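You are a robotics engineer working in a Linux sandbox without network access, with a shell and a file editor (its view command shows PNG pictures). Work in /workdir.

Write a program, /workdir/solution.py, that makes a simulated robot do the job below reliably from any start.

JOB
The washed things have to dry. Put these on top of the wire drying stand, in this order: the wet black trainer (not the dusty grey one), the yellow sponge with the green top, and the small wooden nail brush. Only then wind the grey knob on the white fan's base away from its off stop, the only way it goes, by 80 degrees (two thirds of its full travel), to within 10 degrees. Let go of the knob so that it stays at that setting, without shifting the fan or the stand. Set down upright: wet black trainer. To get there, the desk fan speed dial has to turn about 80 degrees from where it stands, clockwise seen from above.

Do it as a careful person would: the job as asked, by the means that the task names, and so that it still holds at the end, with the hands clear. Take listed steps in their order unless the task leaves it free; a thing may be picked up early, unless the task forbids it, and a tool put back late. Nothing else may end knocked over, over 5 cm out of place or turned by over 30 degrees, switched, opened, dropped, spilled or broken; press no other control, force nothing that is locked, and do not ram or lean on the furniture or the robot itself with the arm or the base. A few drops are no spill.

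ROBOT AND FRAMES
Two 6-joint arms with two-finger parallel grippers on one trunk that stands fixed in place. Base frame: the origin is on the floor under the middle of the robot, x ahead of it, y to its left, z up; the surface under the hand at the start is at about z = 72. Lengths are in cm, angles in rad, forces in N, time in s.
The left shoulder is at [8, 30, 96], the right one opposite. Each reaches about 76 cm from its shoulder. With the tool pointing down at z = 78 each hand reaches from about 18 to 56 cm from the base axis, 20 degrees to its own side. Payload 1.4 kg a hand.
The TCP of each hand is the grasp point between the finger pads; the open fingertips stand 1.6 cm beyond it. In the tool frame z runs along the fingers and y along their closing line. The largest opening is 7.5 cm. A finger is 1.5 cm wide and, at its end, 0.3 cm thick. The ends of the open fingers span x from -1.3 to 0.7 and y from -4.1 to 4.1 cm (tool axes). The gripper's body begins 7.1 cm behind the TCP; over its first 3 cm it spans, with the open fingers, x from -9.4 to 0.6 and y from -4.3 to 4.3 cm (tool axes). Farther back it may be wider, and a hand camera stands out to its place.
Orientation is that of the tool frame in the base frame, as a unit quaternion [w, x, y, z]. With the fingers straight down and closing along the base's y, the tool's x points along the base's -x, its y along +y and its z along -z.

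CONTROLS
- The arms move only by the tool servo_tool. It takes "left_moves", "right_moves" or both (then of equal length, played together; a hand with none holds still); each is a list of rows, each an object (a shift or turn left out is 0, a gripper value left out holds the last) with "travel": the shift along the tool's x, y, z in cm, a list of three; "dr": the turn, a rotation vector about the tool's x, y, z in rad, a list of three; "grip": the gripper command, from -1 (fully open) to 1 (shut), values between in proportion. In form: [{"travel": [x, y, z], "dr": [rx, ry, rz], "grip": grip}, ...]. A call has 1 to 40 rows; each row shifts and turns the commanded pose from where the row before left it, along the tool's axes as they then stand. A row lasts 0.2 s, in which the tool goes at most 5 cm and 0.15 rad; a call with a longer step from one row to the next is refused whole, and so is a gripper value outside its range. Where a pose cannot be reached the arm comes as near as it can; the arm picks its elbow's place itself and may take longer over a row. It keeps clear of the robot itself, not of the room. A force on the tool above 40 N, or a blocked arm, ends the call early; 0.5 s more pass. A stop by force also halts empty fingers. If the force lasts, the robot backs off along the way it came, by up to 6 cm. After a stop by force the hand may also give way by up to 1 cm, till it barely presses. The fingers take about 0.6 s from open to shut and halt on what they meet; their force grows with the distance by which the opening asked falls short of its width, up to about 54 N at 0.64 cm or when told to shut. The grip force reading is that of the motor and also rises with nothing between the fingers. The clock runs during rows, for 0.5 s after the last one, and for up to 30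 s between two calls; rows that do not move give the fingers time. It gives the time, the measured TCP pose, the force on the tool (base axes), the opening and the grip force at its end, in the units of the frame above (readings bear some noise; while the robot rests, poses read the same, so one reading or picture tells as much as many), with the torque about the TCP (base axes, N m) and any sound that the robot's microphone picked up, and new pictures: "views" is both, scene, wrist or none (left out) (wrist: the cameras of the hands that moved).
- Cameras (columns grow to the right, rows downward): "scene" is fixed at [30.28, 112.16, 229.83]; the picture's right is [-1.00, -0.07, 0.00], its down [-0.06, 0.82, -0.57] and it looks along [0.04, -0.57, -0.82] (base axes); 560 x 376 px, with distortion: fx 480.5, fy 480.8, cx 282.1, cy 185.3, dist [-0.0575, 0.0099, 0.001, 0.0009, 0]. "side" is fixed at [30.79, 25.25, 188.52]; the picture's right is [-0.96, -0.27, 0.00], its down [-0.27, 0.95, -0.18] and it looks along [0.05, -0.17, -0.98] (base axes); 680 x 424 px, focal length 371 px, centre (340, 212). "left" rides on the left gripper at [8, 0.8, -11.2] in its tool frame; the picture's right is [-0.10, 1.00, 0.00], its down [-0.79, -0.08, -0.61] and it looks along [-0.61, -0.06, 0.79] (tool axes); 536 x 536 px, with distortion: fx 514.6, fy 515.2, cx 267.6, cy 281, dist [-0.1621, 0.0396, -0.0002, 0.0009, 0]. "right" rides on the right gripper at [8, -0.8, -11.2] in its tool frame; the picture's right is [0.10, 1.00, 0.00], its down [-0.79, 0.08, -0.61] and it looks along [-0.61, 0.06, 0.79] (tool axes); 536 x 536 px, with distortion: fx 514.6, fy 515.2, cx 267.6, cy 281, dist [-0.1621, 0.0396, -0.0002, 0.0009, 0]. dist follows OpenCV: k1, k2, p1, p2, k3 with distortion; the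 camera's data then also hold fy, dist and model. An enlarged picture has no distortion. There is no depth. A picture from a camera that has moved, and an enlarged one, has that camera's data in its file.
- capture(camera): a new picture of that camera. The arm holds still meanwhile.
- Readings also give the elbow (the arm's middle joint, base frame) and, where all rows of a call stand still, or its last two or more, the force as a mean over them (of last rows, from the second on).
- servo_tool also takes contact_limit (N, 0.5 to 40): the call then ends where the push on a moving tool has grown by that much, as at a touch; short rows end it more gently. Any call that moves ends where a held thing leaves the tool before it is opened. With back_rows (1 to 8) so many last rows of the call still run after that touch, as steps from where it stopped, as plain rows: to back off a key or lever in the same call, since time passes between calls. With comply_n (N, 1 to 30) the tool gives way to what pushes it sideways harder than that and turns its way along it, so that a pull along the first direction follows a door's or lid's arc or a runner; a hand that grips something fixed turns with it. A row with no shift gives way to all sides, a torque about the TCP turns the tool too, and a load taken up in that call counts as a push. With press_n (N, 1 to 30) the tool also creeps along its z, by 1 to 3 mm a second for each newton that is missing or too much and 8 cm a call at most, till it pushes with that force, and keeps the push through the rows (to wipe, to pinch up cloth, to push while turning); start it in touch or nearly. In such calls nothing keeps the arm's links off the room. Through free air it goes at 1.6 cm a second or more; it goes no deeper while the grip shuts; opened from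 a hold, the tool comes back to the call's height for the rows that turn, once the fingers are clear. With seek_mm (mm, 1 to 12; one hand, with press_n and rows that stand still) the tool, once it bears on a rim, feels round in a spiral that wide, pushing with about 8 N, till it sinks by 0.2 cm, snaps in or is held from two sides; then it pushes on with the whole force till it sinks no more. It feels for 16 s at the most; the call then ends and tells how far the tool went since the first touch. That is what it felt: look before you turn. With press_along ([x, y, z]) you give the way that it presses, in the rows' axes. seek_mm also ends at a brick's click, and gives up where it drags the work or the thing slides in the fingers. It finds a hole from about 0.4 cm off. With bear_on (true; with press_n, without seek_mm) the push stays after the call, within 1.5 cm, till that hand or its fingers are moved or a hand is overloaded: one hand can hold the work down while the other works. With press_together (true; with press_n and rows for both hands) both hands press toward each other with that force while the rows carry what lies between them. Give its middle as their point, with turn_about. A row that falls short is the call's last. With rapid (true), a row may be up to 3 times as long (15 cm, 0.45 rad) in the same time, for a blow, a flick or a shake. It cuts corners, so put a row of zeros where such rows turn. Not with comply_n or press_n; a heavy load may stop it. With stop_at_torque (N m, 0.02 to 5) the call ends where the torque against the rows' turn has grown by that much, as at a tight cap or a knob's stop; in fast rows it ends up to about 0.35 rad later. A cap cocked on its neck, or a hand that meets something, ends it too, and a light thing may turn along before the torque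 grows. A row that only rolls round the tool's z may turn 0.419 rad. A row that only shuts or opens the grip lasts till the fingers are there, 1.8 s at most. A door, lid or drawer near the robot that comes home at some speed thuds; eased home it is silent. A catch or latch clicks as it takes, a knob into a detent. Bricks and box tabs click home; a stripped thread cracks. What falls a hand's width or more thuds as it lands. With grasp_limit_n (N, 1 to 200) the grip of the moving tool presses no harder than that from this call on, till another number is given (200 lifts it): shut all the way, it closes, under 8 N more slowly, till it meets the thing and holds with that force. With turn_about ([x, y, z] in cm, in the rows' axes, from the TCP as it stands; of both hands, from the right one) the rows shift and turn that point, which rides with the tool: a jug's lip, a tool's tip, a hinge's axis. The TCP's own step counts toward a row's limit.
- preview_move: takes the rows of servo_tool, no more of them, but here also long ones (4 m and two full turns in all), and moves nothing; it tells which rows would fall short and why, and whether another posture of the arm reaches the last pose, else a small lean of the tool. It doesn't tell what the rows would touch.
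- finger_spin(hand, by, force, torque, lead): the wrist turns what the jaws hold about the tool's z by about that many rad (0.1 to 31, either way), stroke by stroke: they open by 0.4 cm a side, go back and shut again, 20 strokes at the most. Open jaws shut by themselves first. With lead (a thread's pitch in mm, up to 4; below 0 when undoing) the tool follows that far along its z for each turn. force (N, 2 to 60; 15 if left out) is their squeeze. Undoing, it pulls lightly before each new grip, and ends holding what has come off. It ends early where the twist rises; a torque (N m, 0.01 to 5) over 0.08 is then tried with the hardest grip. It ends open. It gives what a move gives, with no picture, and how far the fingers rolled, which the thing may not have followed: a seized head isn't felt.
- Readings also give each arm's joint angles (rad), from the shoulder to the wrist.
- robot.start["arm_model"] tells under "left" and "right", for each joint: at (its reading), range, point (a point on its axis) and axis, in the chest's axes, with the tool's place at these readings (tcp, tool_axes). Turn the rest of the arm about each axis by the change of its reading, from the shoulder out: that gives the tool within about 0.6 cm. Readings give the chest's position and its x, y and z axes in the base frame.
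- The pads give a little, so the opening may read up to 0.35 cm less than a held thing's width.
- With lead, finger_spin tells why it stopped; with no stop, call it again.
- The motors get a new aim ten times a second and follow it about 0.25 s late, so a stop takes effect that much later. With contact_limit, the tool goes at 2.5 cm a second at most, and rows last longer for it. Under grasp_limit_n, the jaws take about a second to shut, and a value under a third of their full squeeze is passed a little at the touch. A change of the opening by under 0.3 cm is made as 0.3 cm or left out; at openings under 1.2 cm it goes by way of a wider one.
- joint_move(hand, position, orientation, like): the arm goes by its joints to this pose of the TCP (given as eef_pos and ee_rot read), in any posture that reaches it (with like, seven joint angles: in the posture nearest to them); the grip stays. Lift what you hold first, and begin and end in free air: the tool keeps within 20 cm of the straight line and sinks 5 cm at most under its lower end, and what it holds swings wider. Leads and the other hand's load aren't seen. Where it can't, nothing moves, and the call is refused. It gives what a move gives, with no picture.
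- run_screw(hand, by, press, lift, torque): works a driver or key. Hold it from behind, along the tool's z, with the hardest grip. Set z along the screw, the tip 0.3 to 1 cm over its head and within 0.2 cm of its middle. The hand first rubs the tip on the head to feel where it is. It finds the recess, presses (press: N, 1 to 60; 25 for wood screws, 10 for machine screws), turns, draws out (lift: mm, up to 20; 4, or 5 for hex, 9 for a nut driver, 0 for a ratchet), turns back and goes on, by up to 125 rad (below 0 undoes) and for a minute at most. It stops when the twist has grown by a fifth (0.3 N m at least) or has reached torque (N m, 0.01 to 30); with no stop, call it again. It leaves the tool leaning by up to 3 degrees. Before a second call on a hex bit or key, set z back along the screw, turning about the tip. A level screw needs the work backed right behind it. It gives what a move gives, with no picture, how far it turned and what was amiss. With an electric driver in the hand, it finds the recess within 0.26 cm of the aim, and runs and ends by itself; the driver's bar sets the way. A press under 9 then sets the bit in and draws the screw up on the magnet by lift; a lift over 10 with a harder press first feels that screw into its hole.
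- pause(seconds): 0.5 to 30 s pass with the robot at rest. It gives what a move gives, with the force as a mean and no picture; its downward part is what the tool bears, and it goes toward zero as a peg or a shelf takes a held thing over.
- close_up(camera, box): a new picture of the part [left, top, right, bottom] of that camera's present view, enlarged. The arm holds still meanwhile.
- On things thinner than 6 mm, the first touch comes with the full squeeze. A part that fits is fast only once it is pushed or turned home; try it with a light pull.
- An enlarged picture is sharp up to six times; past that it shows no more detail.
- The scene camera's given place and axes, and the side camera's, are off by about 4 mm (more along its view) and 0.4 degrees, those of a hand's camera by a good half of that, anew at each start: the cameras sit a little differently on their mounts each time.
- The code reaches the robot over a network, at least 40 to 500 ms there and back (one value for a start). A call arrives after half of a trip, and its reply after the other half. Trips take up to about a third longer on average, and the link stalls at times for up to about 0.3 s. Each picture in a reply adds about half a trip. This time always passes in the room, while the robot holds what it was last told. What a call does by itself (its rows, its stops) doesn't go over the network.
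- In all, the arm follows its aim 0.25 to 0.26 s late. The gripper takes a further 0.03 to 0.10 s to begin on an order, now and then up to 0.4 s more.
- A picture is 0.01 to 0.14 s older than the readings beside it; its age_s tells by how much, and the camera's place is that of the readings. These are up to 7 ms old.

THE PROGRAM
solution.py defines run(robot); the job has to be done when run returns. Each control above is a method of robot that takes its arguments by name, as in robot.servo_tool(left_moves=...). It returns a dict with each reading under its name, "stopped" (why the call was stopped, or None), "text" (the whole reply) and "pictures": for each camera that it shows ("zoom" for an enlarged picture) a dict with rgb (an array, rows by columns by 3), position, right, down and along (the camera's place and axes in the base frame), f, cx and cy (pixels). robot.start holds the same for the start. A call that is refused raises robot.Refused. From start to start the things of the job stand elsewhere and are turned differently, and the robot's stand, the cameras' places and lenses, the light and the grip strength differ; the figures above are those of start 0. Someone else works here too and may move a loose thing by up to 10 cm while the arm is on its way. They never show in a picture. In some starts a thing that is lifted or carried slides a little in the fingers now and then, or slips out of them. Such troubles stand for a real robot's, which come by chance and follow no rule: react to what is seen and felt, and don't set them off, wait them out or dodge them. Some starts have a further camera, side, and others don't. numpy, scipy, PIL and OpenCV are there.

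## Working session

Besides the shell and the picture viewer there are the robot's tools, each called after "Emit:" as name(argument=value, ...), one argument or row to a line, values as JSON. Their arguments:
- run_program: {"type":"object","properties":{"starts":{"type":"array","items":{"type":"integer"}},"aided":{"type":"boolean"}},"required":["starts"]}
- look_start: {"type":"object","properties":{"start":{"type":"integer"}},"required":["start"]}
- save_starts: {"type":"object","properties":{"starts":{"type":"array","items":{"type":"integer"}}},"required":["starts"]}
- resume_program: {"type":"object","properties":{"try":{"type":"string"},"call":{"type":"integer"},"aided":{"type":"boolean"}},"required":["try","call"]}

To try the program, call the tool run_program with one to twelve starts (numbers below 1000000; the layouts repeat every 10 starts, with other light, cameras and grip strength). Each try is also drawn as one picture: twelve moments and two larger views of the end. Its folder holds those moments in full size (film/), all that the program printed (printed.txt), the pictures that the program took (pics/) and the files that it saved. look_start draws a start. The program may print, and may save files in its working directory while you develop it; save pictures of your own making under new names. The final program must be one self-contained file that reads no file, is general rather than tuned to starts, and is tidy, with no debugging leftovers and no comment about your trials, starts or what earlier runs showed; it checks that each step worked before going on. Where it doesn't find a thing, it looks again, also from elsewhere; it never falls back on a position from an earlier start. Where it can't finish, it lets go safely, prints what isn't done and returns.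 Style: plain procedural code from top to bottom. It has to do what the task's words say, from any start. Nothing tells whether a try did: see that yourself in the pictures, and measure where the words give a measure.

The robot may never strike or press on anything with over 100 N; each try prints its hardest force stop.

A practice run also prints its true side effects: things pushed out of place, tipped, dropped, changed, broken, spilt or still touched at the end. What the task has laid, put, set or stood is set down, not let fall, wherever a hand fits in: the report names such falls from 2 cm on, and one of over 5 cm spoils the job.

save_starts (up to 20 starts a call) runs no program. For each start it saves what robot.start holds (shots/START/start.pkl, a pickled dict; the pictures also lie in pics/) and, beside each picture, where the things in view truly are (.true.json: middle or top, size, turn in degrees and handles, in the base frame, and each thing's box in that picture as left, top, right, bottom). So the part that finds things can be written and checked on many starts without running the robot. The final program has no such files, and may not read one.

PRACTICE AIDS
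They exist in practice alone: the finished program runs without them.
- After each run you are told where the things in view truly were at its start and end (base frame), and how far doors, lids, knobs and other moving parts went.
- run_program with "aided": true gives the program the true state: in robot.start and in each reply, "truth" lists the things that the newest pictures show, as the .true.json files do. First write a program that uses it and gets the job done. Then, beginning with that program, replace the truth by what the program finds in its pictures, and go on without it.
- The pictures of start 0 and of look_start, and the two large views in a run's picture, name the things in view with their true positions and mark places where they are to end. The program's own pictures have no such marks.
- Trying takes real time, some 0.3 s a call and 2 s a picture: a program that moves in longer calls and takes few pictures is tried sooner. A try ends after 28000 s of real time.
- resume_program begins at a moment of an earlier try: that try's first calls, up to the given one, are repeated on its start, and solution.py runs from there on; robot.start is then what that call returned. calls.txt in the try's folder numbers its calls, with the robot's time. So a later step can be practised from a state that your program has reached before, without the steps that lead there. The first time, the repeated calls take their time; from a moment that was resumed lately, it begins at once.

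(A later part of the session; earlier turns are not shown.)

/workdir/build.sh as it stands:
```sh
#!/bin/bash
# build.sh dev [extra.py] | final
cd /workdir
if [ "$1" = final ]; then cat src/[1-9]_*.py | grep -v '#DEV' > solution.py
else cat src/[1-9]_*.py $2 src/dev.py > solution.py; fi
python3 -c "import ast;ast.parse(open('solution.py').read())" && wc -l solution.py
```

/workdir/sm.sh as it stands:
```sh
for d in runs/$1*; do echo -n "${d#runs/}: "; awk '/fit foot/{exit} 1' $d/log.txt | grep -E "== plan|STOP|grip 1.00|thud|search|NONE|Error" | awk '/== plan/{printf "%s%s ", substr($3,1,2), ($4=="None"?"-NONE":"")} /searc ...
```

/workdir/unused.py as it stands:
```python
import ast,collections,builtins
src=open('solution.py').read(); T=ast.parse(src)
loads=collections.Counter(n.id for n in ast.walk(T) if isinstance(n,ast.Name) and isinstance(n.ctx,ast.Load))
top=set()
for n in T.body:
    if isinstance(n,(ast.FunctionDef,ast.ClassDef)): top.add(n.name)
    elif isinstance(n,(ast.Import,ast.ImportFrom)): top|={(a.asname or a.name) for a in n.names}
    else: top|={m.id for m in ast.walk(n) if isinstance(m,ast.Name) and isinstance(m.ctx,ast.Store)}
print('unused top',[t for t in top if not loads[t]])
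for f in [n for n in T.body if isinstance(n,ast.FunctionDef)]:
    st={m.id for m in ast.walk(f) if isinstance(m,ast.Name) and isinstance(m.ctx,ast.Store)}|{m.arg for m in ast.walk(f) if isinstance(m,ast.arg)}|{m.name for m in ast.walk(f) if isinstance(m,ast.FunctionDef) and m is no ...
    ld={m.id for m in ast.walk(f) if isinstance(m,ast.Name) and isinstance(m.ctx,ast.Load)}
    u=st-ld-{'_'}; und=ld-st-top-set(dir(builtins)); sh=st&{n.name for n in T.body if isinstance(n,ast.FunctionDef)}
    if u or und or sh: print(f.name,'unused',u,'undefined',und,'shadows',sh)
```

```bash
cd /workdir; bash sm.sh 095; ./build.sh final; python3 unused.py; awk 'length>100' solution.py; grep -n -i -E "DEV|trial|start [0-9]|earlier|truth|log\(" solution.py; sed -n 1,620p solution.py
```

```text
095_start260: sf.79 ss.85 st.72 ss.76 sb.76 tr (0.83) (0.82) sp (5.34) (0.04) br (3.6) |0.3/0.0|76.7/78.7
095_start261: sf.77 ss.83 st.54 ss.73 sb.76 tr st.59 tr (0.86) (0.86) sp (4.61) (0.0) br (3.58) |-0.2/0.0|77.5/78.9
095_start262: sf.89 ss.77 st.72 ss.77 sb.66 tr (1.44) (0.84) sp (5.24) (0.0) br (3.57) |-0.7/0.0|78.0/78.4
095_start263: sf.78 ss.87 st.69 ss.72 sb.55 tr st.68 tr (0.7) (0.7) sp (5.24) (0.02) br (3.57) |-1.5/0.0|76.2/78.3
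095_start264: sf.90 ss.79 st.69 ss.78 sb.79 tr (0.64) (0.64) sp (5.33) (0.0) br (3.58) |-1.0/0.0|76.2/78.6
095_start265: sf.91 ss.84 st.79 ss.75 sb.77 tr (0.94) (0.91) sp (5.33) (0.0) br (3.58) |1.7/0.0|75.5/78.5|79.7/83.5
095_start266: sf.87 ss.82 st.76 ss.66 sb.76 tr (0.97) (0.94) sp (5.52) (0.0) br (3.77) |0.4/0.0|78.2/79.9
095_start267: sf.87 ss.74 st.64 ss.70 sb.84 tr (0.77) (0.77) sp (4.99) sp (0.0) br (3.58) |-0.5/0.0|77.0/77.8
095_start268: sf.87 ss.75 st.65 ss.78 sb.71 tr (0.75) (0.72) sp (5.33) (0.0) br (3.6) |-0.0/0.0|78.1/78.8
095_start269: sf.83 ss.86 st.69 ss.61 sb.74 tr (0.65) (0.65) sp (5.52) (0.0) br (3.6) |-0.7/0.0|77.1/78.9
095_start278: sf.88 ss.88 st.64 ss.75 sb.70 tr (0.61) (0.61) sp (5.07) (0.0) br (3.63) |-2.1/0.0|78.2/79.2
095_start288: sf.91 ss.90 st.68 ss.82 sb.79 tr (0.75) (0.75) sp (5.37) (0.0) br (3.6) |0.5/0.0|78.5/78.9
1541 solution.py
unused top ['_', 'run']
383:    logs = np.log(blur(rgb, 0.8) + 6)
399:    sharp = np.log(rgb[..., 1] + 6)
402:    mesh = np.log(cv2.morphologyEx(mesh, cv2.MORPH_OPEN, disc(1.1 * view.scale)) + 0.02)
411:    shade = np.log(rgb.max(-1) + 6)
867:    def conflicts(earlier, later):
868:        gap = gap_meter(solids_of(earlier[0].grip.name, np.eye(4)))
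871:                                   - balls[..., 3]).min(1)) for spot in earlier])
"""Put the wet trainer, the sponge and the nail brush on the drying stand, then set the fan's knob.

Lengths are in cm and angles in rad. Things are found by fitting simple solid models to the
pictures: roughly with the fixed cameras, then finely with the camera of the hand that is to
take them. A thing's "place" is a 4 x 4 matrix. A hand's pose is a "station": x, y, z, heading,
sideways roll and forward lean of the fingers.
"""
from itertools import product
from types import SimpleNamespace

import cv2
import numpy as np
from scipy.optimize import minimize
from scipy.spatial import ConvexHull
from scipy.spatial.transform import Rotation

DEG = np.pi / 180
UP = np.array([0.0, 0.0, 1.0])
TABLE_Z = 72.0
STAND_Z = TABLE_Z + 12.8
OPEN, KNOB_OPENING = 7.5, 5.4
THINGS = ["trainer", "sponge", "brush"]
SHOULDERS = {"left": np.array([6.0, 30.0, 96.0]), "right": np.array([6.0, -30.0, 96.0])}
PARKED = {"left": np.array([21, 33, 100, 10 * DEG, 0, 15 * DEG]),
          "right": np.array([21, -33, 100, -10 * DEG, 0, 15 * DEG])}


class Unfinished(Exception):
    """The job cannot be carried on."""


# ---------------------------------------------------------------- geometry

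def unit(angle):
    return np.stack([np.cos(angle), np.sin(angle), 0 * angle], -1)


def wrap(angle, period=2 * np.pi):
    return (angle + period / 2) % period - period / 2


def dot(a, b):
    return (a * b).sum(-1)


def turn(vector):
    return cv2.Rodrigues(np.asarray(vector, float))[0]


def bearing(vector):
    return np.arctan2(vector[..., 1], vector[..., 0])


def place_at(position, axes):
    place = np.eye(4)
    place[:3, :3], place[:3, 3] = axes, position
    return place


def apply(place, points):
    return np.asarray(points) @ place[:3, :3].T + place[:3, 3]


def nudged(place, shift, spin, pivot):
    """The place turned by a rotation vector about the pivot, and shifted."""
    axes = turn(spin)
    return place_at(pivot + shift - axes @ pivot, axes) @ place


def tool_axes(stations):
    angles = np.asarray(stations)[..., 3:] * [1, 1, -1] + [0, 0, np.pi]
    return Rotation.from_euler("ZXY", angles).as_matrix()


def tool_place(at):
    return place_at(at[:3], tool_axes(at))


def station_of(place):
    heading, roll, pitch = Rotation.from_matrix(place[:3, :3]).as_euler("ZXY")
    return np.array([*place[:3, 3], heading, roll, wrap(np.pi - pitch)])


def raised(stations, height):
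    return stations + np.array([0, 0, height, 0, 0, 0])


def backed(grip, height):
    """Above a grip in the plane of the fingers, and drawn back so that their camera sees it."""
    heading, roll, lean = grip[3:]
    back = 1.6 * max(0, height - LOW) * np.tan(lean)
    shift = turn(UP * heading) @ [-back, -height * np.sin(roll), height * np.cos(roll)]
    return grip + [*shift, 0, 0, 0]


def is_upright(place):
    return place[2, 2] > 0.8


def is_upside_down(place):
    return place[2, 2] < -0.8


def distance(a, b):
    """How far apart two stations are; a turn counts by what it does 25 cm away."""
    return max(np.linalg.norm((b - a)[:3]), 25 * np.linalg.norm((b - a)[3:]))


def route(stations, step):
    """Stations along the straight legs between the given ones, about step cm apart."""
    path = [stations[0]]
    for a, b in zip(stations, stations[1:]):
        path.extend(np.linspace(a, b, int(distance(a, b) / step) + 2)[1:])


def climb(score, steps, budget):
    """Maximise score, starting from zero with these step sizes; return the argument and value."""
    ways = np.diag(np.array(steps, float))[np.flatnonzero(steps)]
    start = np.zeros(len(ways))
    best = minimize(lambda x: -score(x @ ways), start, method="Nelder-Mead",
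                    options={"initial_simplex": np.vstack([start, np.eye(len(ways))]),
                             "maxfev": budget, "xatol": 0.02, "fatol": np.inf})
    return best.x @ ways, -best.fun


# ---------------------------------------------------------------- models
# A model is a list of convex parts, each with a colour. Its origin is the middle of its foot.

def block(xs, ys, zs):
    return np.array(list(product(xs, ys, zs)), float)


def rounded(length, width, radius, zs):
    corners = block([radius - length / 2, length / 2 - radius],
                    [radius - width / 2, width / 2 - radius], zs)
    rim = radius * unit(np.arange(12) * 30 * DEG)
    points = (corners[:, None] + rim).reshape(-1, 3)
    return points[ConvexHull(points).vertices]


def lathe(centre, axis, *sections):
    """A solid of revolution about the x (0) or z (2) axis, from (offset, radius) sections."""
    circle = np.roll(unit(np.arange(16) * 22.5 * DEG), axis + 1, 1)
    return np.vstack([centre + np.eye(3)[axis] * at + radius * circle for at, radius in sections])


def trainer_model():
    # From heel to toe: x, the sole's two edges, the upper's height and its two edges.
    ribs = [(-11.4, -0.9, 0.5, 8.6, -0.3, 0.1), (-10.0, -2.9, 3.0, 8.5, -2.0, 1.6),
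            (-7.0, -3.5, 3.5, 7.8, -2.7, 2.6), (-3.5, -3.4, 3.3, 8.0, -2.4, 2.0),
            (-0.5, -3.6, 3.2, 8.8, -2.3, 2.1), (3.0, -4.6, 4.4, 7.1, -1.7, 1.9),
            (6.0, -4.5, 4.7, 5.5, -2.5, 3.1), (9.5, -3.5, 4.2, 5.2, -1.4, 2.5),
            (12.0, -1.9, 3.0, 3.9, -1.0, 2.4), (13.2, 0.2, 1.2, 3.0, -0.3, 0.8)]
    sole, upper = [], []
    for x, right, left, height, top_right, top_left in ribs:
        spring = np.interp(x, [6, 13], [0, 1.1])
        sole.append(block([x], [right, left], [spring, spring + 2]))
        upper.append(np.vstack([block([x], [right, left], [spring + 2]),
                                block([x], [top_right, top_left], [height])]))
    spans = [(0, 3), (2, 5), (4, 10)]
    opening = rounded(8.6, 4.4, 2.1, [7.9, 8.0]) + [-5.8, 0, 0]
    return ([("white", np.vstack(sole[a:b])) for a, b in spans]
            + [("charcoal", np.vstack(upper[a:b])) for a, b in spans] + [("black", opening)])


def finger_parts(opening):
    """The two fingers, in tool axes."""
    # From tip to root: the span along x, the thickness and z.
    ribs = [((-0.5, 0.7), 0.2, 1.35), ((-2.8, 0.75), 0.65, -1.5), ((-9.4, 0.6), 2.7, -5.3)]
    sections = [block(xs, [opening / 2, opening / 2 + thick], [z]) for xs, thick, z in ribs]
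    return [np.vstack(sections[i:i + 2]) * [1, side, 1] for i in (0, 1) for side in (1, -1)]


STAND_HALF = np.array([15.3, 12.8])
KNOB = np.array([-6.0, 0, 0])  # The fan faces along its own -x; the knob is at the front.
MODELS = {
    "trainer": trainer_model(),
    "sponge": [("yellow", rounded(9, 6, 0.6, [0, 2.4])), ("green", rounded(9, 6, 0.6, [2.4, 3.2]))],
    "brush": [("bristle", rounded(8.4, 2.8, 1.0, [0, 1.5])),
              ("wood", rounded(9.5, 3.6, 1.3, [1.5, 3.3]))],
    "stand": [("wires", block([-15.3, 15.3], [-12.8, 12.8], [12.6]))]
    + [("rod", block([x - 0.25, x + 0.25], [-12.8, 12.8], [12.4, 12.8])) for x in (-15, 15)]
    + [("rod", block([-15.3, 15.3], [y - 0.25, y + 0.25], [12.4, 12.8])) for y in (-12.5, 12.5)],
    "fan": [("casing", lathe([0, 0, 26.5], 0, (2, 5.5), (8, 5.3), (11.5, 4))),
            ("cage", lathe([0, 0, 26.5], 0, (-7.5, 5), (-6, 11), (-3.15, 13.4), (1.5, 8))),
            ("blades", lathe([0, 0, 26.5], 0, (-4.2, 10.5), (-2, 10.5))),
            ("white", lathe([0, 0, 0], 2, (0, 10.2), (1.1, 10.2), (3.6, 3))),
            ("white", lathe(KNOB, 2, (1, 3.3), (3.6, 3.3))),
            ("white", lathe([0.5, 0, 0], 2, (3, 1.7), (13, 1.7))),
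            ("spot", lathe(KNOB, 2, (3.6, 1.6), (5.05, 1.5)))],
    "knob": [("grey", lathe([0, 0, 0], 2, (3.6, 1.58), (4.88, 1.45), (5.03, 1.31))),
             ("grey", np.vstack([block([-1.4, 1.4], [-0.39, 0.39], [5.0, 5.97]),
                                 block([-1.34, 1.34], [-0.33, 0.33], [6.03])])),
             ("pointer", block([0.57, 1.41], [-0.1, 0.1], [6.17, 6.24]))],
}
MODELS["foot"] = MODELS["fan"][3:]
MODELS["profile"] = [("dark", part) for _, part in MODELS["knob"][:2]]
MODELS["fingers"] = [("dark", part) for part in finger_parts(KNOB_OPENING)]
MODELS["open fingers"] = [("dark", part) for part in finger_parts(OPEN)]
MODELS["collar"] = [(colour, part * [1, 1, 1.15]) for colour, part in MODELS["trainer"]
                    if part[:, 0].max() < 0]
MODELS["toe"] = [(colour, part) for colour, part in MODELS["trainer"] if part[:, 0].max() > 13]
CORNERS = {name: np.vstack([part for _, part in model]) for name, model in MODELS.items()}
TOE_CAP = block([4, 12], [-3.3, 3.3], [0.4, 5.2])
PALM = block([-9.4, 0.6], [-6.4, 6.4], [-9.5, -5.3])
TRUNK = block([-9, 15.5], [-42, 42], [83, 89.3])
# The arms keep out of this zone around the trunk by themselves.
TRUNK_ZONE = np.vstack([block([-9, 18], [-42, 42], [80, 85]), block([-9, 11], [-42, 42], [89.5])])


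def middle_of(name, place):
    return apply(place, (CORNERS[name].min(0) + CORNERS[name].max(0)) / 2)


def shifted_by(name, old, new):
    return np.linalg.norm(apply(new, CORNERS[name]) - apply(old, CORNERS[name]), axis=1).max()


def resting(name, point, heading, roll):
    """The place of a thing that lies on this point, rolled about its long axis."""
    axes = turn(UP * heading) @ turn([roll, 0, 0])
    if not roll:
        return place_at(point, axes)
    corners = CORNERS[name] @ axes.T
    middle = middle_of(name, place_at(0, axes))
    return place_at(point - np.array([*middle[:2], corners[:, 2].min()]), axes)


def stand_margin(world, point):
    """How far inside the edge of the stand's top this point lies, seen from above."""
    return (STAND_HALF - abs(apply(np.linalg.inv(world.places["stand"]), point)[..., :2])).min(-1)


def hand_balls(opening):
    """Balls (x, y, z, radius in tool axes) that stand in for the hand; the first six are tips."""
    finger = [(-0.3, 0.2, 1.1, 0.5), (-0.3, 0.5, -1.0, 0.8), (-2.2, 0.5, -1.3, 0.8),
              (-0.6, 0.9, -3.6, 1.2), (-4.6, 0.9, -3.6, 1.2), (-0.8, 1.2, -6.0, 1.5),
              (-8.0, 1.2, -6.2, 1.5)]
    balls = [(x, side * (opening / 2 + y), z, r) for x, y, z, r in finger for side in (1, -1)]
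    balls += [(x, y, -8.8, 2.0) for x in (-7.6, -4.4, -1.2) for y in (-3.2, 0, 3.2)]
    balls += [(-4.4, 0, -12.5, 3.4), (-4.4, 0, -17, 3.8), (1.5, 0, -14.5, 1.0),
              (4.8, 0, -12.9, 1.0), (8, 0, -11.2, 1.7)]
    return np.array(balls)


def arm_posture(hand, stations):
    """Balls for the arm's links at these stations, and the reach (cm) that it has to spare."""
    upper, fore = 26.39, 25.23
    axes = tool_axes(stations)
    wrist = stations[:, :3] - axes @ [4.44, 0, 16.61]
    swing = bearing(wrist - SHOULDERS[hand])
    out, across = unit(swing), unit(swing + np.pi / 2)
    pitch = np.arctan2(dot(axes[..., 2], out), axes[:, 2, 2]) % (2 * np.pi)
    link = np.sin(pitch)[:, None] * out + np.cos(pitch)[:, None] * UP
    back = np.cross(across, link)
    roll = np.arctan2(dot(axes[..., 0], np.cross(axes[..., 2], back)), dot(axes[..., 0], back))
    shoulder, joint = SHOULDERS[hand] + 2 * out, wrist - 7.41 * link
    ahead, above = dot(joint - shoulder, out), (joint - shoulder)[:, 2]
    span = np.hypot(ahead, above)
    bend = np.arccos(np.clip((span ** 2 - upper ** 2 - fore ** 2) / (2 * upper * fore), -1, 1))
    lift = np.arctan2(ahead, above) - np.arctan2(fore * np.sin(bend), upper + fore * np.cos(bend))
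    elbow = shoulder + upper * (np.sin(lift)[:, None] * out + np.cos(lift)[:, None] * UP)
    leeway = np.min([1.536 - abs(pitch - lift - bend - 0.241), 2.06 - abs(roll), 2.81 - bend,
                     1.536 + lift, 1.4 - abs(np.arcsin(dot(axes[..., 2], across))),
                     2.9 - abs(stations[:, 3])], 0)
    links = [wrist - 6.5 * back, wrist, *np.linspace(joint, elbow, 6),
             *np.linspace(elbow, shoulder, 6)[1:], shoulder - 4 * UP]
    return np.stack(links, 1), np.minimum(upper + fore - span, 15 * leeway)


# ---------------------------------------------------------------- seeing

COLOURS = ["table", "white", "charcoal", "black", "yellow", "green", "bristle", "wood", "wires",
           "rod", "casing", "cage", "blades", "spot", "grey", "pointer", "dark"]
KEY_COLOURS = {"trainer": ["charcoal"], "collar": ["charcoal"], "toe": ["charcoal"],
               "sponge": ["green", "yellow"], "brush": ["wood"], "stand": ["wires"],
               "fan": ["white"], "foot": ["white"], "knob": ["grey"], "profile": ["dark"],
               "fingers": ["dark"], "open fingers": ["dark"]}
KEY_HEIGHTS = {"trainer": 5, "sponge": 3, "brush": 3, "stand": 12.6, "fan": 1.5}
HEADINGS = {"trainer": range(0, 360, 45), "sponge": range(0, 180, 45), "brush": range(0, 180, 45),
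            "stand": range(0, 180, 45), "fan": range(-120, 121, 20)}
RESTING_ROLLS = {"trainer": (0, 100, -100), "sponge": (0, 180, 90, -90), "brush": (0, 180, 90, -90)}
PART_OF = {"foot": "fan", "knob": "fan", "profile": "fan", "fingers": "fan",
           "collar": "trainer", "toe": "trainer"}
FAIR, GOOD = 0.35, 0.5  # Qualities of a fit: enough to go by, and enough to stop searching.
FAINT = ["bristle", "casing", "cage", "blades"]
RANGE = (20, 76), (-48, 62)  # The spans of x and y in which the hands can work.
VIEW_RADII = {"trainer": 24, "collar": 10, "toe": 11, "sponge": 14, "brush": 14, "stand": 32,
              "fan": 32, "foot": 14, "knob": 2.8}


def project(picture, points):
    """Where points lie in a picture, lens distortion included."""
< truncated lines 316-336 >
..., height):
    """The point at this height that each pixel of the view looks at."""
    depth = (height - view.position[2]) / np.minimum(view.rays[..., 2:], -1e-3)
    return view.position + view.rays * depth


def within(points, xs, ys):
    x, y = points[..., 0], points[..., 1]
    return (x > xs[0]) & (x < xs[1]) & (y > ys[0]) & (y < ys[1])


def blur(image, width):
    return cv2.GaussianBlur(image, (0, 0), width)


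def disc(radius):
    return cv2.getStructuringElement(cv2.MORPH_ELLIPSE, (2 * max(1, round(radius)) + 1,) * 2)


def hull_of(mask):
    """The convex hull of a mask, less its specks."""
    hull = cv2.morphologyEx(np.uint8(mask), cv2.MORPH_OPEN, disc(4))
    if hull.any():
        cv2.fillConvexPoly(hull, cv2.convexHull(cv2.findNonZero(hull)), 1)
    return hull


def robot_mask(world, view):
    mask = np.zeros(view.rays.shape[:2], np.uint8)
    for hand in SHOULDERS:
        at, opening = station(world, hand), world.readings[hand + "_grip_width"]
        if np.linalg.norm(at[:3] - view.position) < 15:
            own = np.zeros_like(mask)
            for part in [PALM, *finger_parts(opening)]:
                fill(view, own, apply(tool_place(at), part), 1)
            mask |= cv2.dilate(own, disc(0.018 * view.focal))
            continue
        balls, links = hand_balls(opening), arm_posture(hand, at[None])[0][0]
        centres = np.vstack([apply(tool_place(at), balls[:, :3]), links])
        radii = np.pad(balls[:, 3] + 1.3, (0, len(links)), constant_values=5.5)
        for centre, radius in zip(centres, radii):
            if (centre - view.position) @ view.axes[2] > 10:
                fill(view, mask, centre + radius * unit(np.arange(12) * 30 * DEG) @ view.axes, 1)
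    if world.held:
        carried = tool_place(station(world, world.held.hand)) @ world.held.in_hand
        fill(view, mask, apply(carried, 1.2 * CORNERS[world.held.name]), 1)
    if ((TRUNK - view.position) @ view.axes[2]).min() > 10:
        fill(view, mask, TRUNK, 1)
    return mask


def things_mask(world, view, names):
    mask = np.zeros(view.valid.shape, np.uint8)
    for name in names:
        if (world.places[name][:3, 3] - view.position) @ view.axes[2] > 5:
            for _, part in MODELS[name]:
                fill(view, mask, apply(world.places[name], part), 1)
    return cv2.dilate(mask, disc(0.6 * view.scale)) > 0


def grade_colours(world, view, rgb):
    """For each colour, how much each pixel looks like it (-1 to 1), judged against the table."""
    def above(value, limit, width):
        return np.clip((value - limit) / width, -1, 1)

    def every(*grades):
        return np.min(grades, 0)

    logs = np.log(blur(rgb, 0.8) + 6)
    tones = np.dstack([logs[..., 0] - logs[..., 1], logs[..., 2] - logs[..., 1], logs[..., 1]])
    bare = view.valid & within(ground(view, TABLE_Z), (24, 75), (-42, 70))
    bare &= ~things_mask(world, view, world.places.keys() - {"stand"})
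    samples = tones[bare if bare.sum() > 200 else view.valid]
    pinkness = samples[:, 0] + samples[:, 1]
    reference = np.median(samples[pinkness >= np.percentile(pinkness, 45)], 0)
    red, blue, light = np.moveaxis(tones - reference, -1, 0)

    pink = red + blue + 0.08 * light
    table = every(above(pink, -0.17, 0.06), above(blue, -0.15, 0.07), above(-red, -0.25, 0.1))
    white = every(above(light, 0.45, 0.2), above(-red, 0.05, 0.05), above(blue, -0.2, 0.08))
    wood = every(above(light, 0.15, 0.2), above(-blue, 0.13, 0.08),
                 above(blue, -0.5, 0.1), above(red + 0.2 * light, -0.15, 0.08))
    wood = np.maximum(wood, above(rgb[..., 1], 243, 6).clip(-1, 0.7))  # It may be overexposed.
    wood = np.minimum(wood, 0.25 + hull_of(view.valid & (table > 0.5)))  # The room has wood, too.
    sharp = np.log(rgb[..., 1] + 6)
    thin = cv2.morphologyEx(sharp, cv2.MORPH_TOPHAT, disc(0.6 * view.scale))
    mesh = cv2.morphologyEx(thin, cv2.MORPH_CLOSE, disc(1.1 * view.scale))
    mesh = np.log(cv2.morphologyEx(mesh, cv2.MORPH_OPEN, disc(1.1 * view.scale)) + 0.02)
    wires = above(mesh - np.percentile(mesh[view.valid], 35), 0.5, 0.3)
    rough = blur(abs(sharp - blur(sharp, 1.2)), 0.2 * view.scale)
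    rough = cv2.dilate(cv2.erode(rough, disc(0.7 * view.scale)), disc(0.3 * view.scale))
    # Among the stand's wires, the bare table looks rough as well.
    wiry = things_mask(world, view, world.places.keys() & {"stand"})
    rough = every(0.7 * above(rough, 0.03, 0.02), np.where(wiry, 0.4 - table, 1))
    spot = cv2.morphologyEx(light, cv2.MORPH_BLACKHAT, disc(2.3 * view.scale))
    sky = cv2.dilate(above(blue - red, 0.42, 0.1), disc(1.0 * view.scale))
    shade = np.log(rgb.max(-1) + 6)
    view.light = light
    return {
        "table": table,
        "white": white,
        "charcoal": every(above(-pink, 0.17, 0.06), above(-light, -0.5, 0.15),
                          above(red, -0.46, 0.06), above(blue, -0.24, 0.06)),
        "black": above(-light, 1.15, 0.4),
        "yellow": every(above(-blue, 0.3, 0.12), above(-pink, 0.35, 0.12), above(red, -0.4, 0.1)),
        "green": every(above(-red, 0.36, 0.12), above(-blue, 0.12, 0.08)),
        "bristle": np.maximum(0.3 * above(-light, 0.4, 0.25), rough),
        "wood": wood,
        "wires": wires,
        "rod": wires + 3 * above(thin, 0.3, 0.3) + 2,
        "casing": 0.3 * white,
        "cage": 0.1 * np.maximum(wires, white),
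        "blades": 0.1 * np.maximum(wires, white) + 0.4 * (sky + 1),
        "spot": 4 * every(above(spot, 0.42, 0.2), above(light + spot, 0.5, 0.2)) + 3,
        "grey": above(-light, -np.percentile(light[view.valid], [4, 55]).mean(), 0.15),
        "pointer": 0 * light,
        "dark": above(blur(shade, 0.4 * view.scale), shade, 0.2),
    }


def make_view(world, picture, centre, radius, size=220):
    """Re-aim a picture at a ball of this radius, undistorted, with the robot masked out."""
    position = np.array(picture["position"], float)
    away = np.linalg.norm(centre - position)
    along = (centre - position) / away
    right = np.cross(picture["down"], along)
    right /= np.linalg.norm(right)
    axes = np.array([right, np.cross(along, right), along])
    scale, middle = size / 2 / radius, (size - 1) / 2
    focal = scale * away
    rows, columns = (np.mgrid[:size, :size] - middle) / focal
    view = SimpleNamespace(position=position, axes=axes, scale=scale, focal=focal,
                           lens=axes.T @ [[focal, 0, 0], [0, focal, 0], [middle, middle, 1]],
                           rays=np.dstack([columns, rows, np.ones_like(rows)]) @ axes)
    pixels = project(picture, position + view.rays).astype(np.float32)
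    height, width = picture["rgb"].shape[:2]
    view.valid = within(pixels, (1, width - 2), (1, height - 2)) & (robot_mask(world, view) == 0)
    if view.valid.sum() < 500:
        return None
    smooth = blur(picture["rgb"].astype(np.float32), 0.4 * picture["f"] / focal)
    view.rgb = cv2.remap(smooth, pixels, None, cv2.INTER_LINEAR, borderMode=cv2.BORDER_REPLICATE)
    grades = grade_colours(world, view, view.rgb)
    view.grades = np.array([0 * view.light] + [grades[colour] for colour in COLOURS], np.float32)
    return view


def grade_of(view, colours):
    return view.grades[[1 + COLOURS.index(colour) for colour in colours]].max(0)


def visible(world, view, name, place):
    """The pixels in which neither the robot nor another known thing stands before this one."""
    def stands_before(other):
        if other == "stand":
            return place[2, 3] < STAND_Z - 4
        offset = (world.places[other] - place)[:3, 3]
        return name == "stand" or offset @ (view.position - place[:3, 3]) > 0

    others = world.places.keys() - {PART_OF.get(name, name)}
    return view.valid & ~things_mask(world, view, filter(stands_before, others))


def paint(view, name, place):
    """An image that holds, for each pixel, the colour of the model's part seen there."""
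    labels = np.zeros(view.valid.shape, np.uint8)
    from_above = (view.position - place[:3, 3]) @ place[:3, 2] > 0
    for colour, part in MODELS[name][::1 if from_above else -1]:
        fill(view, labels, apply(place, part), 1 + COLOURS.index(colour))
    return labels


def fit(world, views, name, guesses, steps):
    """Move each guessed place until the model covers its colours; return the best and its quality.

    The quality (up to 1) tells how well the thing stands out from what lies around it.
    """
    views = list(filter(None, views))
    if not views:
        return guesses[0], 0.0
    masks = [visible(world, view, name, guesses[0]) for view in views]
    grades = [(view.grades * mask).ravel() for view, mask in zip(views, masks)]
    pixels = np.arange(masks[0].size)
    steps = np.array(steps, float)

    def changed(guess, change):
        # Shifts go along the thing's own axes or, if all three are free, along those of the view.
        ways = views[0].axes if steps[:3].all() else turn(-UP * bearing(guess[:3, 0]))
        return nudged(guess, change[:3] @ ways, change[3:], middle_of(name, guess))

    def cover(guess, change):
        if (abs(change) > 4 * steps).any():
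            return -1e9
        place = changed(guess, change)
        return sum(grade[paint(view, name, place).ravel() * np.intp(len(pixels)) + pixels].sum()
                   for view, grade in zip(views, grades))

    def settle(guess, change, share, budget):
        more, value = climb(lambda x: cover(guess, change + x), share * steps, budget)
        return value, guess, change + more

    found = [(0, guess, np.zeros(6)) for guess in guesses]
    for keep, share, budget in ((None, 1, 35), (3, -0.7, 100), (1, 0.4, 400), (1, -0.3, 400)):
        found = sorted((settle(*start, share, budget) for _, *start in found[:keep]),
                       key=lambda result: -result[0])
    place = changed(*found[0][1:])
    inner, outer, shown = [], [], 0.0
    for view, mask in zip(views, masks):
        labels = paint(view, name, place)
        body = ~np.isin(labels, [0] + [1 + COLOURS.index(colour) for colour in FAINT])
        ring = (cv2.dilate(np.uint8(body), disc(2 * view.scale)) > 0) & (labels == 0) & mask
        inner.append(np.take_along_axis(view.grades, labels[None], 0)[0][body & mask])
        outer.append((grade_of(view, ["table"]) - grade_of(view, KEY_COLOURS[name]))[ring] / 2)
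        shown = max(shown, len(inner[-1]) / max(1, body.sum()))
    inner, outer = np.concatenate(inner), np.concatenate(outer)
    if shown < 0.25 or len(outer) < 50:
        return place, 0.0
    return place, (inner.clip(-1, 1).mean() + outer.mean()) / 2


def fit_near(world, name, place, pictures, steps):
    """Fit a thing close to a given place."""
    views = [make_view(world, picture, middle_of(name, place), VIEW_RADII[name])
             for picture in pictures if picture]
    return fit(world, views, name, [place], steps)


def hunches(world, view, name, height, count):
    """The likeliest points for the thing's middle, at this height, within the arms' range."""
    points = ground(view, height)
    taken = things_mask(world, view, world.handled - {name})
    grade = grade_of(view, KEY_COLOURS[name]) * (view.valid & ~taken)
    width = 0.17 * np.ptp(CORNERS[name][:, 1]) * view.scale
    around = (grade_of(view, ["table"]) - grade) * view.valid
    heat = blur(grade, width) + 0.4 * blur(around, 3 * width)
    heat[~(view.valid & within(points, *RANGE))] = -9
    for _ in range(count):
        peak = np.unravel_index(heat.argmax(), heat.shape)
        if heat[peak] > 0:
            yield points[peak]
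        heat[np.linalg.norm(points - points[peak], axis=-1) < 0.45 * VIEW_RADII[name]] = -9


def fit_any_way(world, pictures, name, point):
    """Fit a thing that rests on about this point; once handled, it may also have fallen over.

    A place far from where it was last known to be is less likely, which lowers the quality.
    """
    centre = point + UP * (KEY_HEIGHTS[name] + 14 * (name == "fan"))
    views = [make_view(world, picture, centre, VIEW_RADII[name]) for picture in pictures]
    rolls = RESTING_ROLLS[name] if name in world.handled else [0]
    guesses = [resting(name, point, heading * DEG, roll * DEG)
               for heading in HEADINGS[name] for roll in rolls]
    place, quality = fit(world, views, name, guesses, [2, 2, 0, 0, 0, 0.3])
    strayed = np.linalg.norm((place - world.places.get(name, place))[:2, 3])
    return place, quality * within(place[:3, 3], *RANGE) - 0.01 * np.clip(strayed - 12, 0, 25)


def dustiness(views, place):
    """How much lighter than a wet black one the upper of a trainer at this place looks."""
    upper = 1 + COLOURS.index("charcoal")
    tones = np.concatenate([view.light[view.valid & (paint(view, "trainer", place) == upper)]
                            for view in views])
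    return np.clip(np.median(tones) + 0.3, 0, 0.5) if len(tones) else 0.5


def search(world, pictures, name):
    """Look for a thing in these pictures, on the table and, once handled, on the stand."""
    wide, points = [], []
    for picture in pictures:
        away = np.linalg.norm(picture["position"] - [48, 0, TABLE_Z])
        wide.append(make_view(world, picture, picture["position"] + away * picture["along"],
                              away * min(0.65, picture["cx"] / picture["f"]), 440))
    wide = list(filter(None, wide))
    for view, support in product(wide, (TABLE_Z, STAND_Z)):
        if support == TABLE_Z or name in world.handled:
            for point in hunches(world, view, name, support + KEY_HEIGHTS[name], 4):
                point = np.array([*point[:2], support])
                if (all(np.linalg.norm(point - other) > 4 for other in points)
                        and (support == TABLE_Z or stand_margin(world, point) > -3)):
                    points.append(point)
    if not points:
        return None, 0.0
    fits = [fit_any_way(world, pictures, name, point) for point in points]
    best, quality = max(fits, key=lambda result: result[1])
    if name == "fan":
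        # Its foot is round, so its heading only shows clearly once the foot has been found.
        return fit_any_way(world, pictures, name, best[:3, 3])
    if name == "trainer" and quality > GOOD:
        # Of two trainers, take the wet black one and not the dusty grey one.
        return max((result for result in fits if result[1] > GOOD),
                   key=lambda result: result[1] - dustiness(wide, result[0]))
    return best, quality


# ---------------------------------------------------------------- planning

# Heights over a grip: where the hand arrives, turns straight down and is lined up.
HOVER, LOW, OVER = 8.5, 5.2, 3.8
# How far a thing may slide down in the fingers.
SAG = {"trainer": 3.5, "sponge": 1.0, "brush": 1.0}
# Hand poses before the knob: distance back from it, height over the table, lean in degrees.
KNOB_GRIP = (0.45, 5.05, 65)
KNOB_ABOVE = (1.2, 5.6, 65)
KNOB_ENTRY = (3.6, 6.6, 64)
KNOB_NEAR = (5.0, 8.5, 45)
KNOB_FAR = (10.0, 12.5, 20)
```

Emit:
run_program(
  starts=[1020,1021,1022,1023,1024,1025,1026,1027,1028,1029],
)

```text
start 1020: the program ran to its end; ended at 406 s after 208 calls; force stops 1, the hardest at 40 N; side effects: none; picture: runs/096_start1020/film.png
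truly, at the start (base frame, cm): wet trainer middle [39.6, 39.9, 77.5], turned -78.0 degrees; wire drying stand top [57.4, 5.8, 84.8], turned -154.0 degrees; sponge middle [38.1, -32.7, 73.6]; nail brush middle [31.5, 12.0, 73.7], turned 63.0 degrees; desk fan speed dial middle [61.3, -28.2, 76.7], turned to 0.0 degrees (shut 0.0, open 120.0); desk fan vanes middle [63.5, -30.0, 98.5], turned to -0.6 degrees (shut 0.0, open 180.0); desk fan middle [66.7, -32.6, 91.9], turned -129.0 degrees; wire drying stand middle [57.4, 5.8, 78.4], turned -154.0 degrees
truly, at the end (base frame, cm): wet trainer middle [55.0, 12.9, 90.3], turned 21.0 degrees; wire drying stand top [57.4, 5.8, 84.8], turned -153.0 degrees; sponge middle [61.5, 4.9, 86.4]; nail brush middle [52.7, -4.5, 86.5], turned 22.0 degrees; desk fan speed dial middle [61.3, -28.2, 76.7], turned to 83.0 degrees (shut 0.0, open 120.0); desk fan vanes middle [63.5, -30.0, 98.5], turned to 181619.5 degrees (shut 0.0, open 180.0)
truly, parts that move: desk fan speed dial turns from 0 (shut) to 120 (open) degrees: 0 at the start, 0 to 83 on the way, 83 at the end; desk fan vanes turns from 0 (shut) to 180 (open) degrees: -0.6 at the start, -0.6 to 181620 on the way, 181620 at the end
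Done: trainer, sponge and brush are on the stand, and the knob is set.

start 1021: the program ran to its end; ended at 265 s after 145 calls; force stops 0; side effects: none; picture: runs/096_start1021/film.png
truly, at the start (base frame, cm): wet trainer middle [33.0, 32.4, 77.5], turned -66.0 degrees; wire drying stand top [58.2, 3.7, 84.8], turned -93.0 degrees; sponge middle [34.2, -17.0, 73.6]; nail brush middle [38.3, 10.6, 73.7], turned 118.0 degrees; desk fan speed dial middle [61.3, -28.2, 76.7], turned to 0.0 degrees (shut 0.0, open 120.0); desk fan vanes middle [63.5, -30.0, 98.5], turned to -0.6 degrees (shut 0.0, open 180.0); desk fan middle [66.7, -32.6, 91.9], turned -129.0 degrees; wire drying stand middle [58.2, 3.7, 78.4], turned -93.0 degrees
truly, at the end (base frame, cm): wet trainer middle [59.3, 10.1, 90.3], turned -52.0 degrees; wire drying stand top [58.2, 3.7, 84.8], turned -93.0 degrees; sponge middle [53.9, -4.9, 86.4]; nail brush middle [52.9, 4.2, 86.5], turned 152.0 degrees; desk fan speed dial middle [61.3, -28.1, 76.7], turned to 78.9 degrees (shut 0.0, open 120.0); desk fan vanes middle [63.5, -30.0, 98.5], turned to 88765.2 degrees (shut 0.0, open 180.0)
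truly, parts that move: desk fan speed dial turns from 0 (shut) to 120 (open) degrees: 0 at the start, 0 to 78.9 on the way, 78.9 at the end; desk fan vanes turns from 0 (shut) to 180 (open) degrees: -0.6 at the start, -0.6 to 88765.2 on the way, 88765.2 at the end
Done: trainer, sponge and brush are on the stand, and the knob is set.

start 1022: the program ran to its end; ended at 270 s after 151 calls; force stops 0; side effects: none; picture: runs/096_start1022/film.png
truly, at the start (base frame, cm): wet trainer middle [42.0, 41.7, 77.5], turned -95.0 degrees; wire drying stand top [60.4, 4.9, 84.8], turned -96.0 degrees; sponge middle [46.3, -22.0, 73.6]; nail brush middle [35.2, 1.8, 73.7], turned 12.0 degrees; desk fan speed dial middle [66.3, -28.2, 76.7], turned to 0.0 degrees (shut 0.0, open 120.0); desk fan vanes middle [68.5, -30.0, 98.5], turned to -0.6 degrees (shut 0.0, open 180.0); desk fan middle [71.7, -32.6, 91.9], turned -129.0 degrees; wire drying stand middle [60.4, 4.9, 78.4], turned -96.0 degrees
truly, at the end (base frame, cm): wet trainer middle [60.4, 13.8, 90.3], turned -21.0 degrees; wire drying stand top [60.4, 4.9, 84.8], turned -96.0 degrees; sponge middle [62.9, -3.4, 86.4]; nail brush middle [53.8, 2.7, 86.5], turned -44.0 degrees; desk fan speed dial middle [66.3, -28.1, 76.7], turned to 78.9 degrees (shut 0.0, open 120.0)
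truly, parts that move: desk fan speed dial turns from 0 (shut) to 120 (open) degrees: 0 at the start, 0 to 78.9 on the way, 78.9 at the end; desk fan vanes turns from 0 (shut) to 180 (open) degrees: -0.6 at the start, -0.6 to 65714.3 on the way, 65714.3 at the end
Done: trainer, sponge and brush are on the stand, and the knob is set.

start 1023: the program ran to its end; ended at 281 s after 152 calls; force stops 0; side effects: none; picture: runs/096_start1023/film.png
truly, at the start (base frame, cm): wet trainer middle [49.3, 30.1, 77.5], turned 180.0 degrees; wire drying stand top [58.8, 0.8, 84.8], turned -180.0 degrees; sponge middle [33.5, -22.6, 73.6]; nail brush middle [28.6, 0.5, 73.7], turned 42.0 degrees; desk fan speed dial middle [61.3, -28.2, 76.7], turned to 0.0 degrees (shut 0.0, open 120.0); desk fan vanes middle [63.5, -30.0, 98.5], turned to -0.6 degrees (shut 0.0, open 180.0); desk fan middle [66.7, -32.6, 91.9], turned -129.0 degrees; wire drying stand middle [58.8, 0.8, 78.4], turned -180.0 degrees
truly, at the end (base frame, cm): wet trainer middle [52.6, 7.5, 90.3], turned 153.0 degrees; wire drying stand top [58.8, 0.8, 84.8], turned -180.0 degrees; sponge middle [64.7, -6.7, 86.4]; nail brush middle [49.9, -5.9, 86.5], turned 9.0 degrees; desk fan speed dial middle [61.3, -28.2, 76.7], turned to 78.9 degrees (shut 0.0, open 120.0); desk fan vanes middle [63.5, -30.0, 98.5], turned to 84751.7 degrees (shut 0.0, open 180.0)
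truly, parts that move: desk fan speed dial turns from 0 (shut) to 120 (open) degrees: 0 at the start, 0 to 78.9 on the way, 78.9 at the end; desk fan vanes turns from 0 (shut) to 180 (open) degrees: -0.6 at the start, -0.6 to 84751.7 on the way, 84751.7 at the end
Done: trainer, sponge and brush are on the stand, and the knob is set.

start 1024: the program ran to its end; ended at 307 s after 146 calls; force stops 0; side effects: none; picture: runs/096_start1024/film.png
truly, at the start (base frame, cm): wet trainer middle [32.7, 36.1, 77.5], turned 26.0 degrees; wire drying stand top [53.4, -0.4, 84.8], turned 166.0 degrees; sponge middle [29.0, -14.1, 73.6]; nail brush middle [27.9, 9.2, 73.7], turned -127.0 degrees; desk fan speed dial middle [56.3, -33.2, 76.7], turned to 0.0 degrees (shut 0.0, open 120.0); desk fan vanes middle [58.5, -35.0, 98.5], turned to -0.6 degrees (shut 0.0, open 180.0); desk fan middle [61.7, -37.6, 91.9], turned -129.0 degrees; wire drying stand middle [53.4, -0.4, 78.4], turned 166.0 degrees; desk fan cord middle [76.3, -47.8, 73.2]
truly, at the end (base frame, cm): wet trainer middle [42.6, 3.8, 90.3], turned -100.0 degrees; wire drying stand top [53.4, -0.4, 84.8], turned 166.0 degrees; sponge middle [61.3, 2.1, 86.4]; nail brush middle [50.1, -7.1, 86.5], turned -151.0 degrees; desk fan speed dial middle [56.3, -33.1, 76.7], turned to 79.6 degrees (shut 0.0, open 120.0); desk fan vanes middle [58.5, -34.9, 98.5], turned to 94671.4 degrees (shut 0.0, open 180.0); desk fan middle [61.7, -37.6, 91.9], turned -129.0 degrees
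truly, parts that move: desk fan speed dial turns from 0 (shut) to 120 (open) degrees: 0 at the start, 0 to 79.6 on the way, 79.6 at the end; desk fan vanes turns from 0 (shut) to 180 (open) degrees: -0.6 at the start, -0.6 to 94671.4 on the way, 94671.4 at the end
Done: trainer, sponge and brush are on the stand, and the knob is set.

start 1025: the program ran to its end; ended at 307 s after 166 calls; force stops 0; side effects: none; picture: runs/096_start1025/film.png
truly, at the start (base frame, cm): wet trainer middle [51.5, 33.1, 77.5], turned -178.0 degrees; wire drying stand top [53.1, 4.3, 84.8], turned -80.0 degrees; sponge middle [38.5, -26.2, 73.6]; nail brush middle [29.2, 6.0, 73.7], turned 65.0 degrees; desk fan speed dial middle [61.3, -28.2, 76.7], turned to 0.0 degrees (shut 0.0, open 120.0); desk fan vanes middle [63.5, -30.0, 98.5], turned to -0.6 degrees (shut 0.0, open 180.0); desk fan middle [66.7, -32.6, 91.9], turned -129.0 degrees; wire drying stand middle [53.1, 4.3, 78.4], turned -80.0 degrees
truly, at the end (base frame, cm): wet trainer middle [52.0, 10.4, 90.3], turned 169.0 degrees; wire drying stand top [53.1, 4.3, 84.8], turned -80.0 degrees; sponge middle [59.0, -2.9, 86.4]; nail brush middle [46.3, -3.6, 86.5], turned 86.0 degrees; desk fan speed dial middle [61.3, -28.1, 76.7], turned to 78.2 degrees (shut 0.0, open 120.0); desk fan vanes middle [63.5, -30.0, 98.5], turned to 87881.8 degrees (shut 0.0, open 180.0)
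truly, parts that move: desk fan speed dial turns from 0 (shut) to 120 (open) degrees: 0 at the start, 0 to 78.2 on the way, 78.2 at the end; desk fan vanes turns from 0 (shut) to 180 (open) degrees: -0.6 at the start, -0.6 to 87881.8 on the way, 87881.8 at the end
Done: trainer, sponge and brush are on the stand, and the knob is set.

start 1026: the program ran to its end; ended at 301 s after 157 calls; force stops 0; side effects: none; picture: runs/096_start1026/film.png
truly, at the start (base frame, cm): wet trainer middle [53.0, 39.5, 77.5], turned 133.0 degrees; wire drying stand top [49.1, 2.7, 84.8], turned 91.0 degrees; sponge middle [29.5, -24.0, 73.6]; nail brush middle [29.2, 13.4, 73.7], turned -105.0 degrees; desk fan speed dial middle [61.3, -28.2, 76.7], turned to 0.0 degrees (shut 0.0, open 120.0); desk fan vanes middle [63.5, -30.0, 98.5], turned to -0.6 degrees (shut 0.0, open 180.0); desk fan middle [66.7, -32.6, 91.9], turned -129.0 degrees; wire drying stand middle [49.1, 2.7, 78.4], turned 91.0 degrees
truly, at the end (base frame, cm): wet trainer middle [49.3, 11.2, 90.3], turned -165.0 degrees; wire drying stand top [49.1, 2.7, 84.8], turned 91.0 degrees; sponge middle [54.6, -2.3, 86.4]; nail brush middle [42.0, -1.1, 86.5], turned -53.0 degrees; desk fan speed dial middle [61.3, -28.2, 76.7], turned to 78.6 degrees (shut 0.0, open 120.0); desk fan vanes middle [63.5, -30.0, 98.5], turned to 88285.7 degrees (shut 0.0, open 180.0); wire drying stand middle [49.1, 2.7, 78.4], turned 91.0 degrees
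truly, parts that move: desk fan speed dial turns from 0 (shut) to 120 (open) degrees: 0 at the start, 0 to 78.6 on the way, 78.6 at the end; desk fan vanes turns from 0 (shut) to 180 (open) degrees: -0.6 at the start, -0.6 to 88285.7 on the way, 88285.7 at the end
Done: trainer, sponge and brush are on the stand, and the knob is set.

start 1027: the program ran to its end; ended at 424 s after 222 calls; force stops 0; side effects: none; picture: runs/096_start1027/film.png
truly, at the start (base frame, cm): wet trainer middle [43.2, 36.4, 77.5], turned 170.0 degrees; wire drying stand top [58.0, 5.5, 84.8], turned 83.0 degrees; sponge middle [44.2, -23.5, 73.6]; nail brush middle [36.4, 16.0, 73.7], turned 152.0 degrees; desk fan speed dial middle [66.3, -28.2, 76.7], turned to 0.0 degrees (shut 0.0, open 120.0); desk fan vanes middle [68.5, -30.0, 98.5], turned to -0.6 degrees (shut 0.0, open 180.0); wire drying stand middle [58.0, 5.5, 78.4], turned 83.0 degrees; desk fan middle [71.7, -32.6, 91.9], turned -129.0 degrees
truly, at the end (base frame, cm): wet trainer middle [54.9, 11.3, 90.3], turned 139.0 degrees; wire drying stand top [58.0, 5.5, 84.8], turned 83.0 degrees; sponge middle [51.6, -1.7, 86.4]; nail brush middle [61.5, -4.8, 86.5], turned -156.0 degrees; desk fan speed dial middle [66.3, -28.1, 76.7], turned to 79.4 degrees (shut 0.0, open 120.0)
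truly, parts that move: desk fan speed dial turns from 0 (shut) to 120 (open) degrees: 0 at the start, 0 to 79.4 on the way, 79.4 at the end; desk fan vanes turns from 0 (shut) to 180 (open) degrees: -0.6 at the start, -0.6 to 66396.2 on the way, 66396.2 at the end
Done: trainer, sponge and brush are on the stand, and the knob is set.

start 1028: the program ran to its end; ended at 313 s after 147 calls; force stops 0; side effects: none; picture: runs/096_start1028/film.png
truly, at the start (base frame, cm): wet trainer middle [36.9, 36.9, 77.5], turned 47.0 degrees; wire drying stand top [49.9, 3.6, 84.8], turned 176.0 degrees; sponge middle [30.0, -29.0, 73.6]; nail brush middle [24.9, 5.3, 73.7], turned 91.0 degrees; desk fan speed dial middle [56.3, -28.2, 76.7], turned to 0.0 degrees (shut 0.0, open 120.0); wire drying stand middle [49.9, 3.6, 78.4], turned 176.0 degrees; desk fan vanes middle [58.5, -30.0, 98.5], turned to -0.6 degrees (shut 0.0, open 180.0); desk fan middle [61.7, -32.6, 91.9], turned -129.0 degrees
truly, at the end (base frame, cm): wet trainer middle [51.3, 10.5, 90.3], turned -15.0 degrees; wire drying stand top [49.9, 3.6, 84.8], turned 177.0 degrees; sponge middle [45.6, -1.2, 86.4]; nail brush middle [56.0, -2.6, 86.5], turned 30.0 degrees; desk fan speed dial middle [56.3, -28.1, 76.7], turned to 78.9 degrees (shut 0.0, open 120.0); desk fan vanes middle [58.5, -29.9, 98.5], turned to 118265.0 degrees (shut 0.0, open 180.0); desk fan middle [61.7, -32.6, 91.9], turned -130.0 degrees
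truly, parts that move: desk fan speed dial turns from 0 (shut) to 120 (open) degrees: 0 at the start, 0 to 78.9 on the way, 78.9 at the end; desk fan vanes turns from 0 (shut) to 180 (open) degrees: -0.6 at the start, -0.6 to 118265 on the way, 118265 at the end
Done: trainer, sponge and brush are on the stand, and the knob is set.

start 1029: the program ran to its end; ended at 310 s after 161 calls; force stops 0; side effects: none; picture: runs/096_start1029/film.png
truly, at the start (base frame, cm): wet trainer middle [46.7, 40.6, 77.5], turned -136.0 degrees; wire drying stand top [51.6, 4.8, 84.8], turned 89.0 degrees; sponge middle [28.9, -14.9, 73.6]; nail brush middle [29.2, 14.9, 73.7], turned 52.0 degrees; desk fan speed dial middle [61.3, -28.2, 76.7], turned to 0.0 degrees (shut 0.0, open 120.0); desk fan vanes middle [63.5, -30.0, 98.5], turned to -0.6 degrees (shut 0.0, open 180.0); desk fan middle [66.7, -32.6, 91.9], turned -129.0 degrees; wire drying stand middle [51.6, 4.8, 78.4], turned 89.0 degrees
truly, at the end (base frame, cm): wet trainer middle [52.0, 13.1, 90.3], turned -167.0 degrees; wire drying stand top [51.6, 4.8, 84.8], turned 89.0 degrees; sponge middle [55.2, -4.2, 86.4]; nail brush middle [43.3, -3.6, 86.5], turned 78.0 degrees; desk fan speed dial middle [61.3, -28.2, 76.7], turned to 79.0 degrees (shut 0.0, open 120.0); desk fan vanes middle [63.5, -30.0, 98.5], turned to 84701.2 degrees (shut 0.0, open 180.0)
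truly, parts that move: desk fan speed dial turns from 0 (shut) to 120 (open) degrees: 0 at the start, 0 to 79 on the way, 79 at the end; desk fan vanes turns from 0 (shut) to 180 (open) degrees: -0.6 at the start, -0.6 to 84701.2 on the way, 84701.2 at the end
Done: trainer, sponge and brush are on the stand, and the knob is set.
```

```bash
cd /workdir; cp solution.py v/final_v41.py; ls runs/096_start1020; head -c 1500 runs/096_start1020/calls.txt; echo; grep -n -i -E "stop|thud|left the" runs/096_start1020/calls.txt | cut -c1-300 | head -30; echo; grep -n -i -E "stop|thud|left the" runs/096_start1027/calls.txt | cut -c1-300 | head -30
```

```text
calls.txt
film
film.png
pics
printed.txt
solution.py
1 2.6 s servo_tool
2 5.3 s servo_tool
3 5.4 s capture
4 5.6 s capture
5 21.3 s close_up
6 21.5 s close_up
7 31.2 s servo_tool
8 35.4 s servo_tool
9 35.5 s capture
10 37.2 s servo_tool
11 38.2 s servo_tool
12 38.4 s capture
13 39.7 s servo_tool
14 41.9 s servo_tool
15 44.0 s servo_tool
16 46.0 s servo_tool
17 48.2 s servo_tool
18 50.5 s servo_tool
19 52.9 s servo_tool
20 53.7 s servo_tool
21 55.6 s servo_tool
22 56.4 s servo_tool
23 58.7 s servo_tool
24 62.2 s servo_tool
25 62.4 s capture
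26 62.6 s capture
27 67.0 s close_up
28 67.2 s close_up
29 75.2 s servo_tool
30 79.7 s servo_tool
31 79.8 s capture
32 80.9 s servo_tool
33 82.7 s servo_tool
34 83.5 s servo_tool
35 86.0 s servo_tool
36 90.3 s servo_tool
37 90.4 s capture
38 90.6 s capture
39 94.6 s close_up
40 94.8 s close_up
41 104.1 s servo_tool
42 107.8 s servo_tool
43 108.0 s capture
44 109.6 s servo_tool
45 110.7 s servo_tool
46 110.8 s capture
47 112.1 s servo_tool
48 113.9 s servo_tool
49 116.1 s servo_tool
50 118.9 s servo_tool
51 119.8 s servo_tool
52 121.6 s servo_tool
53 122.6 s servo_tool
54 128.9 s servo_tool
55 129.9 s servo_tool
56 130.1 s close_up
57 130.3 s close_up
58 135.2 s servo_tool
59 137.4 s servo_tool
60 138.2 s servo_tool
61 139.1 s servo_tool
62 140.5 s servo_tool
63 142.4 s servo_tool
64 143.2 s servo_tool
65 145.3 s servo_tool
66 148.7 s servo_tool
67 148.9 s close_up
68 149.1 s close_up
69 155.6 s servo_tool
70 158.4 s servo_tool
71 158.5 s capture
72 160.0 s servo_tool
73 161.0 s servo_tool
74 
```

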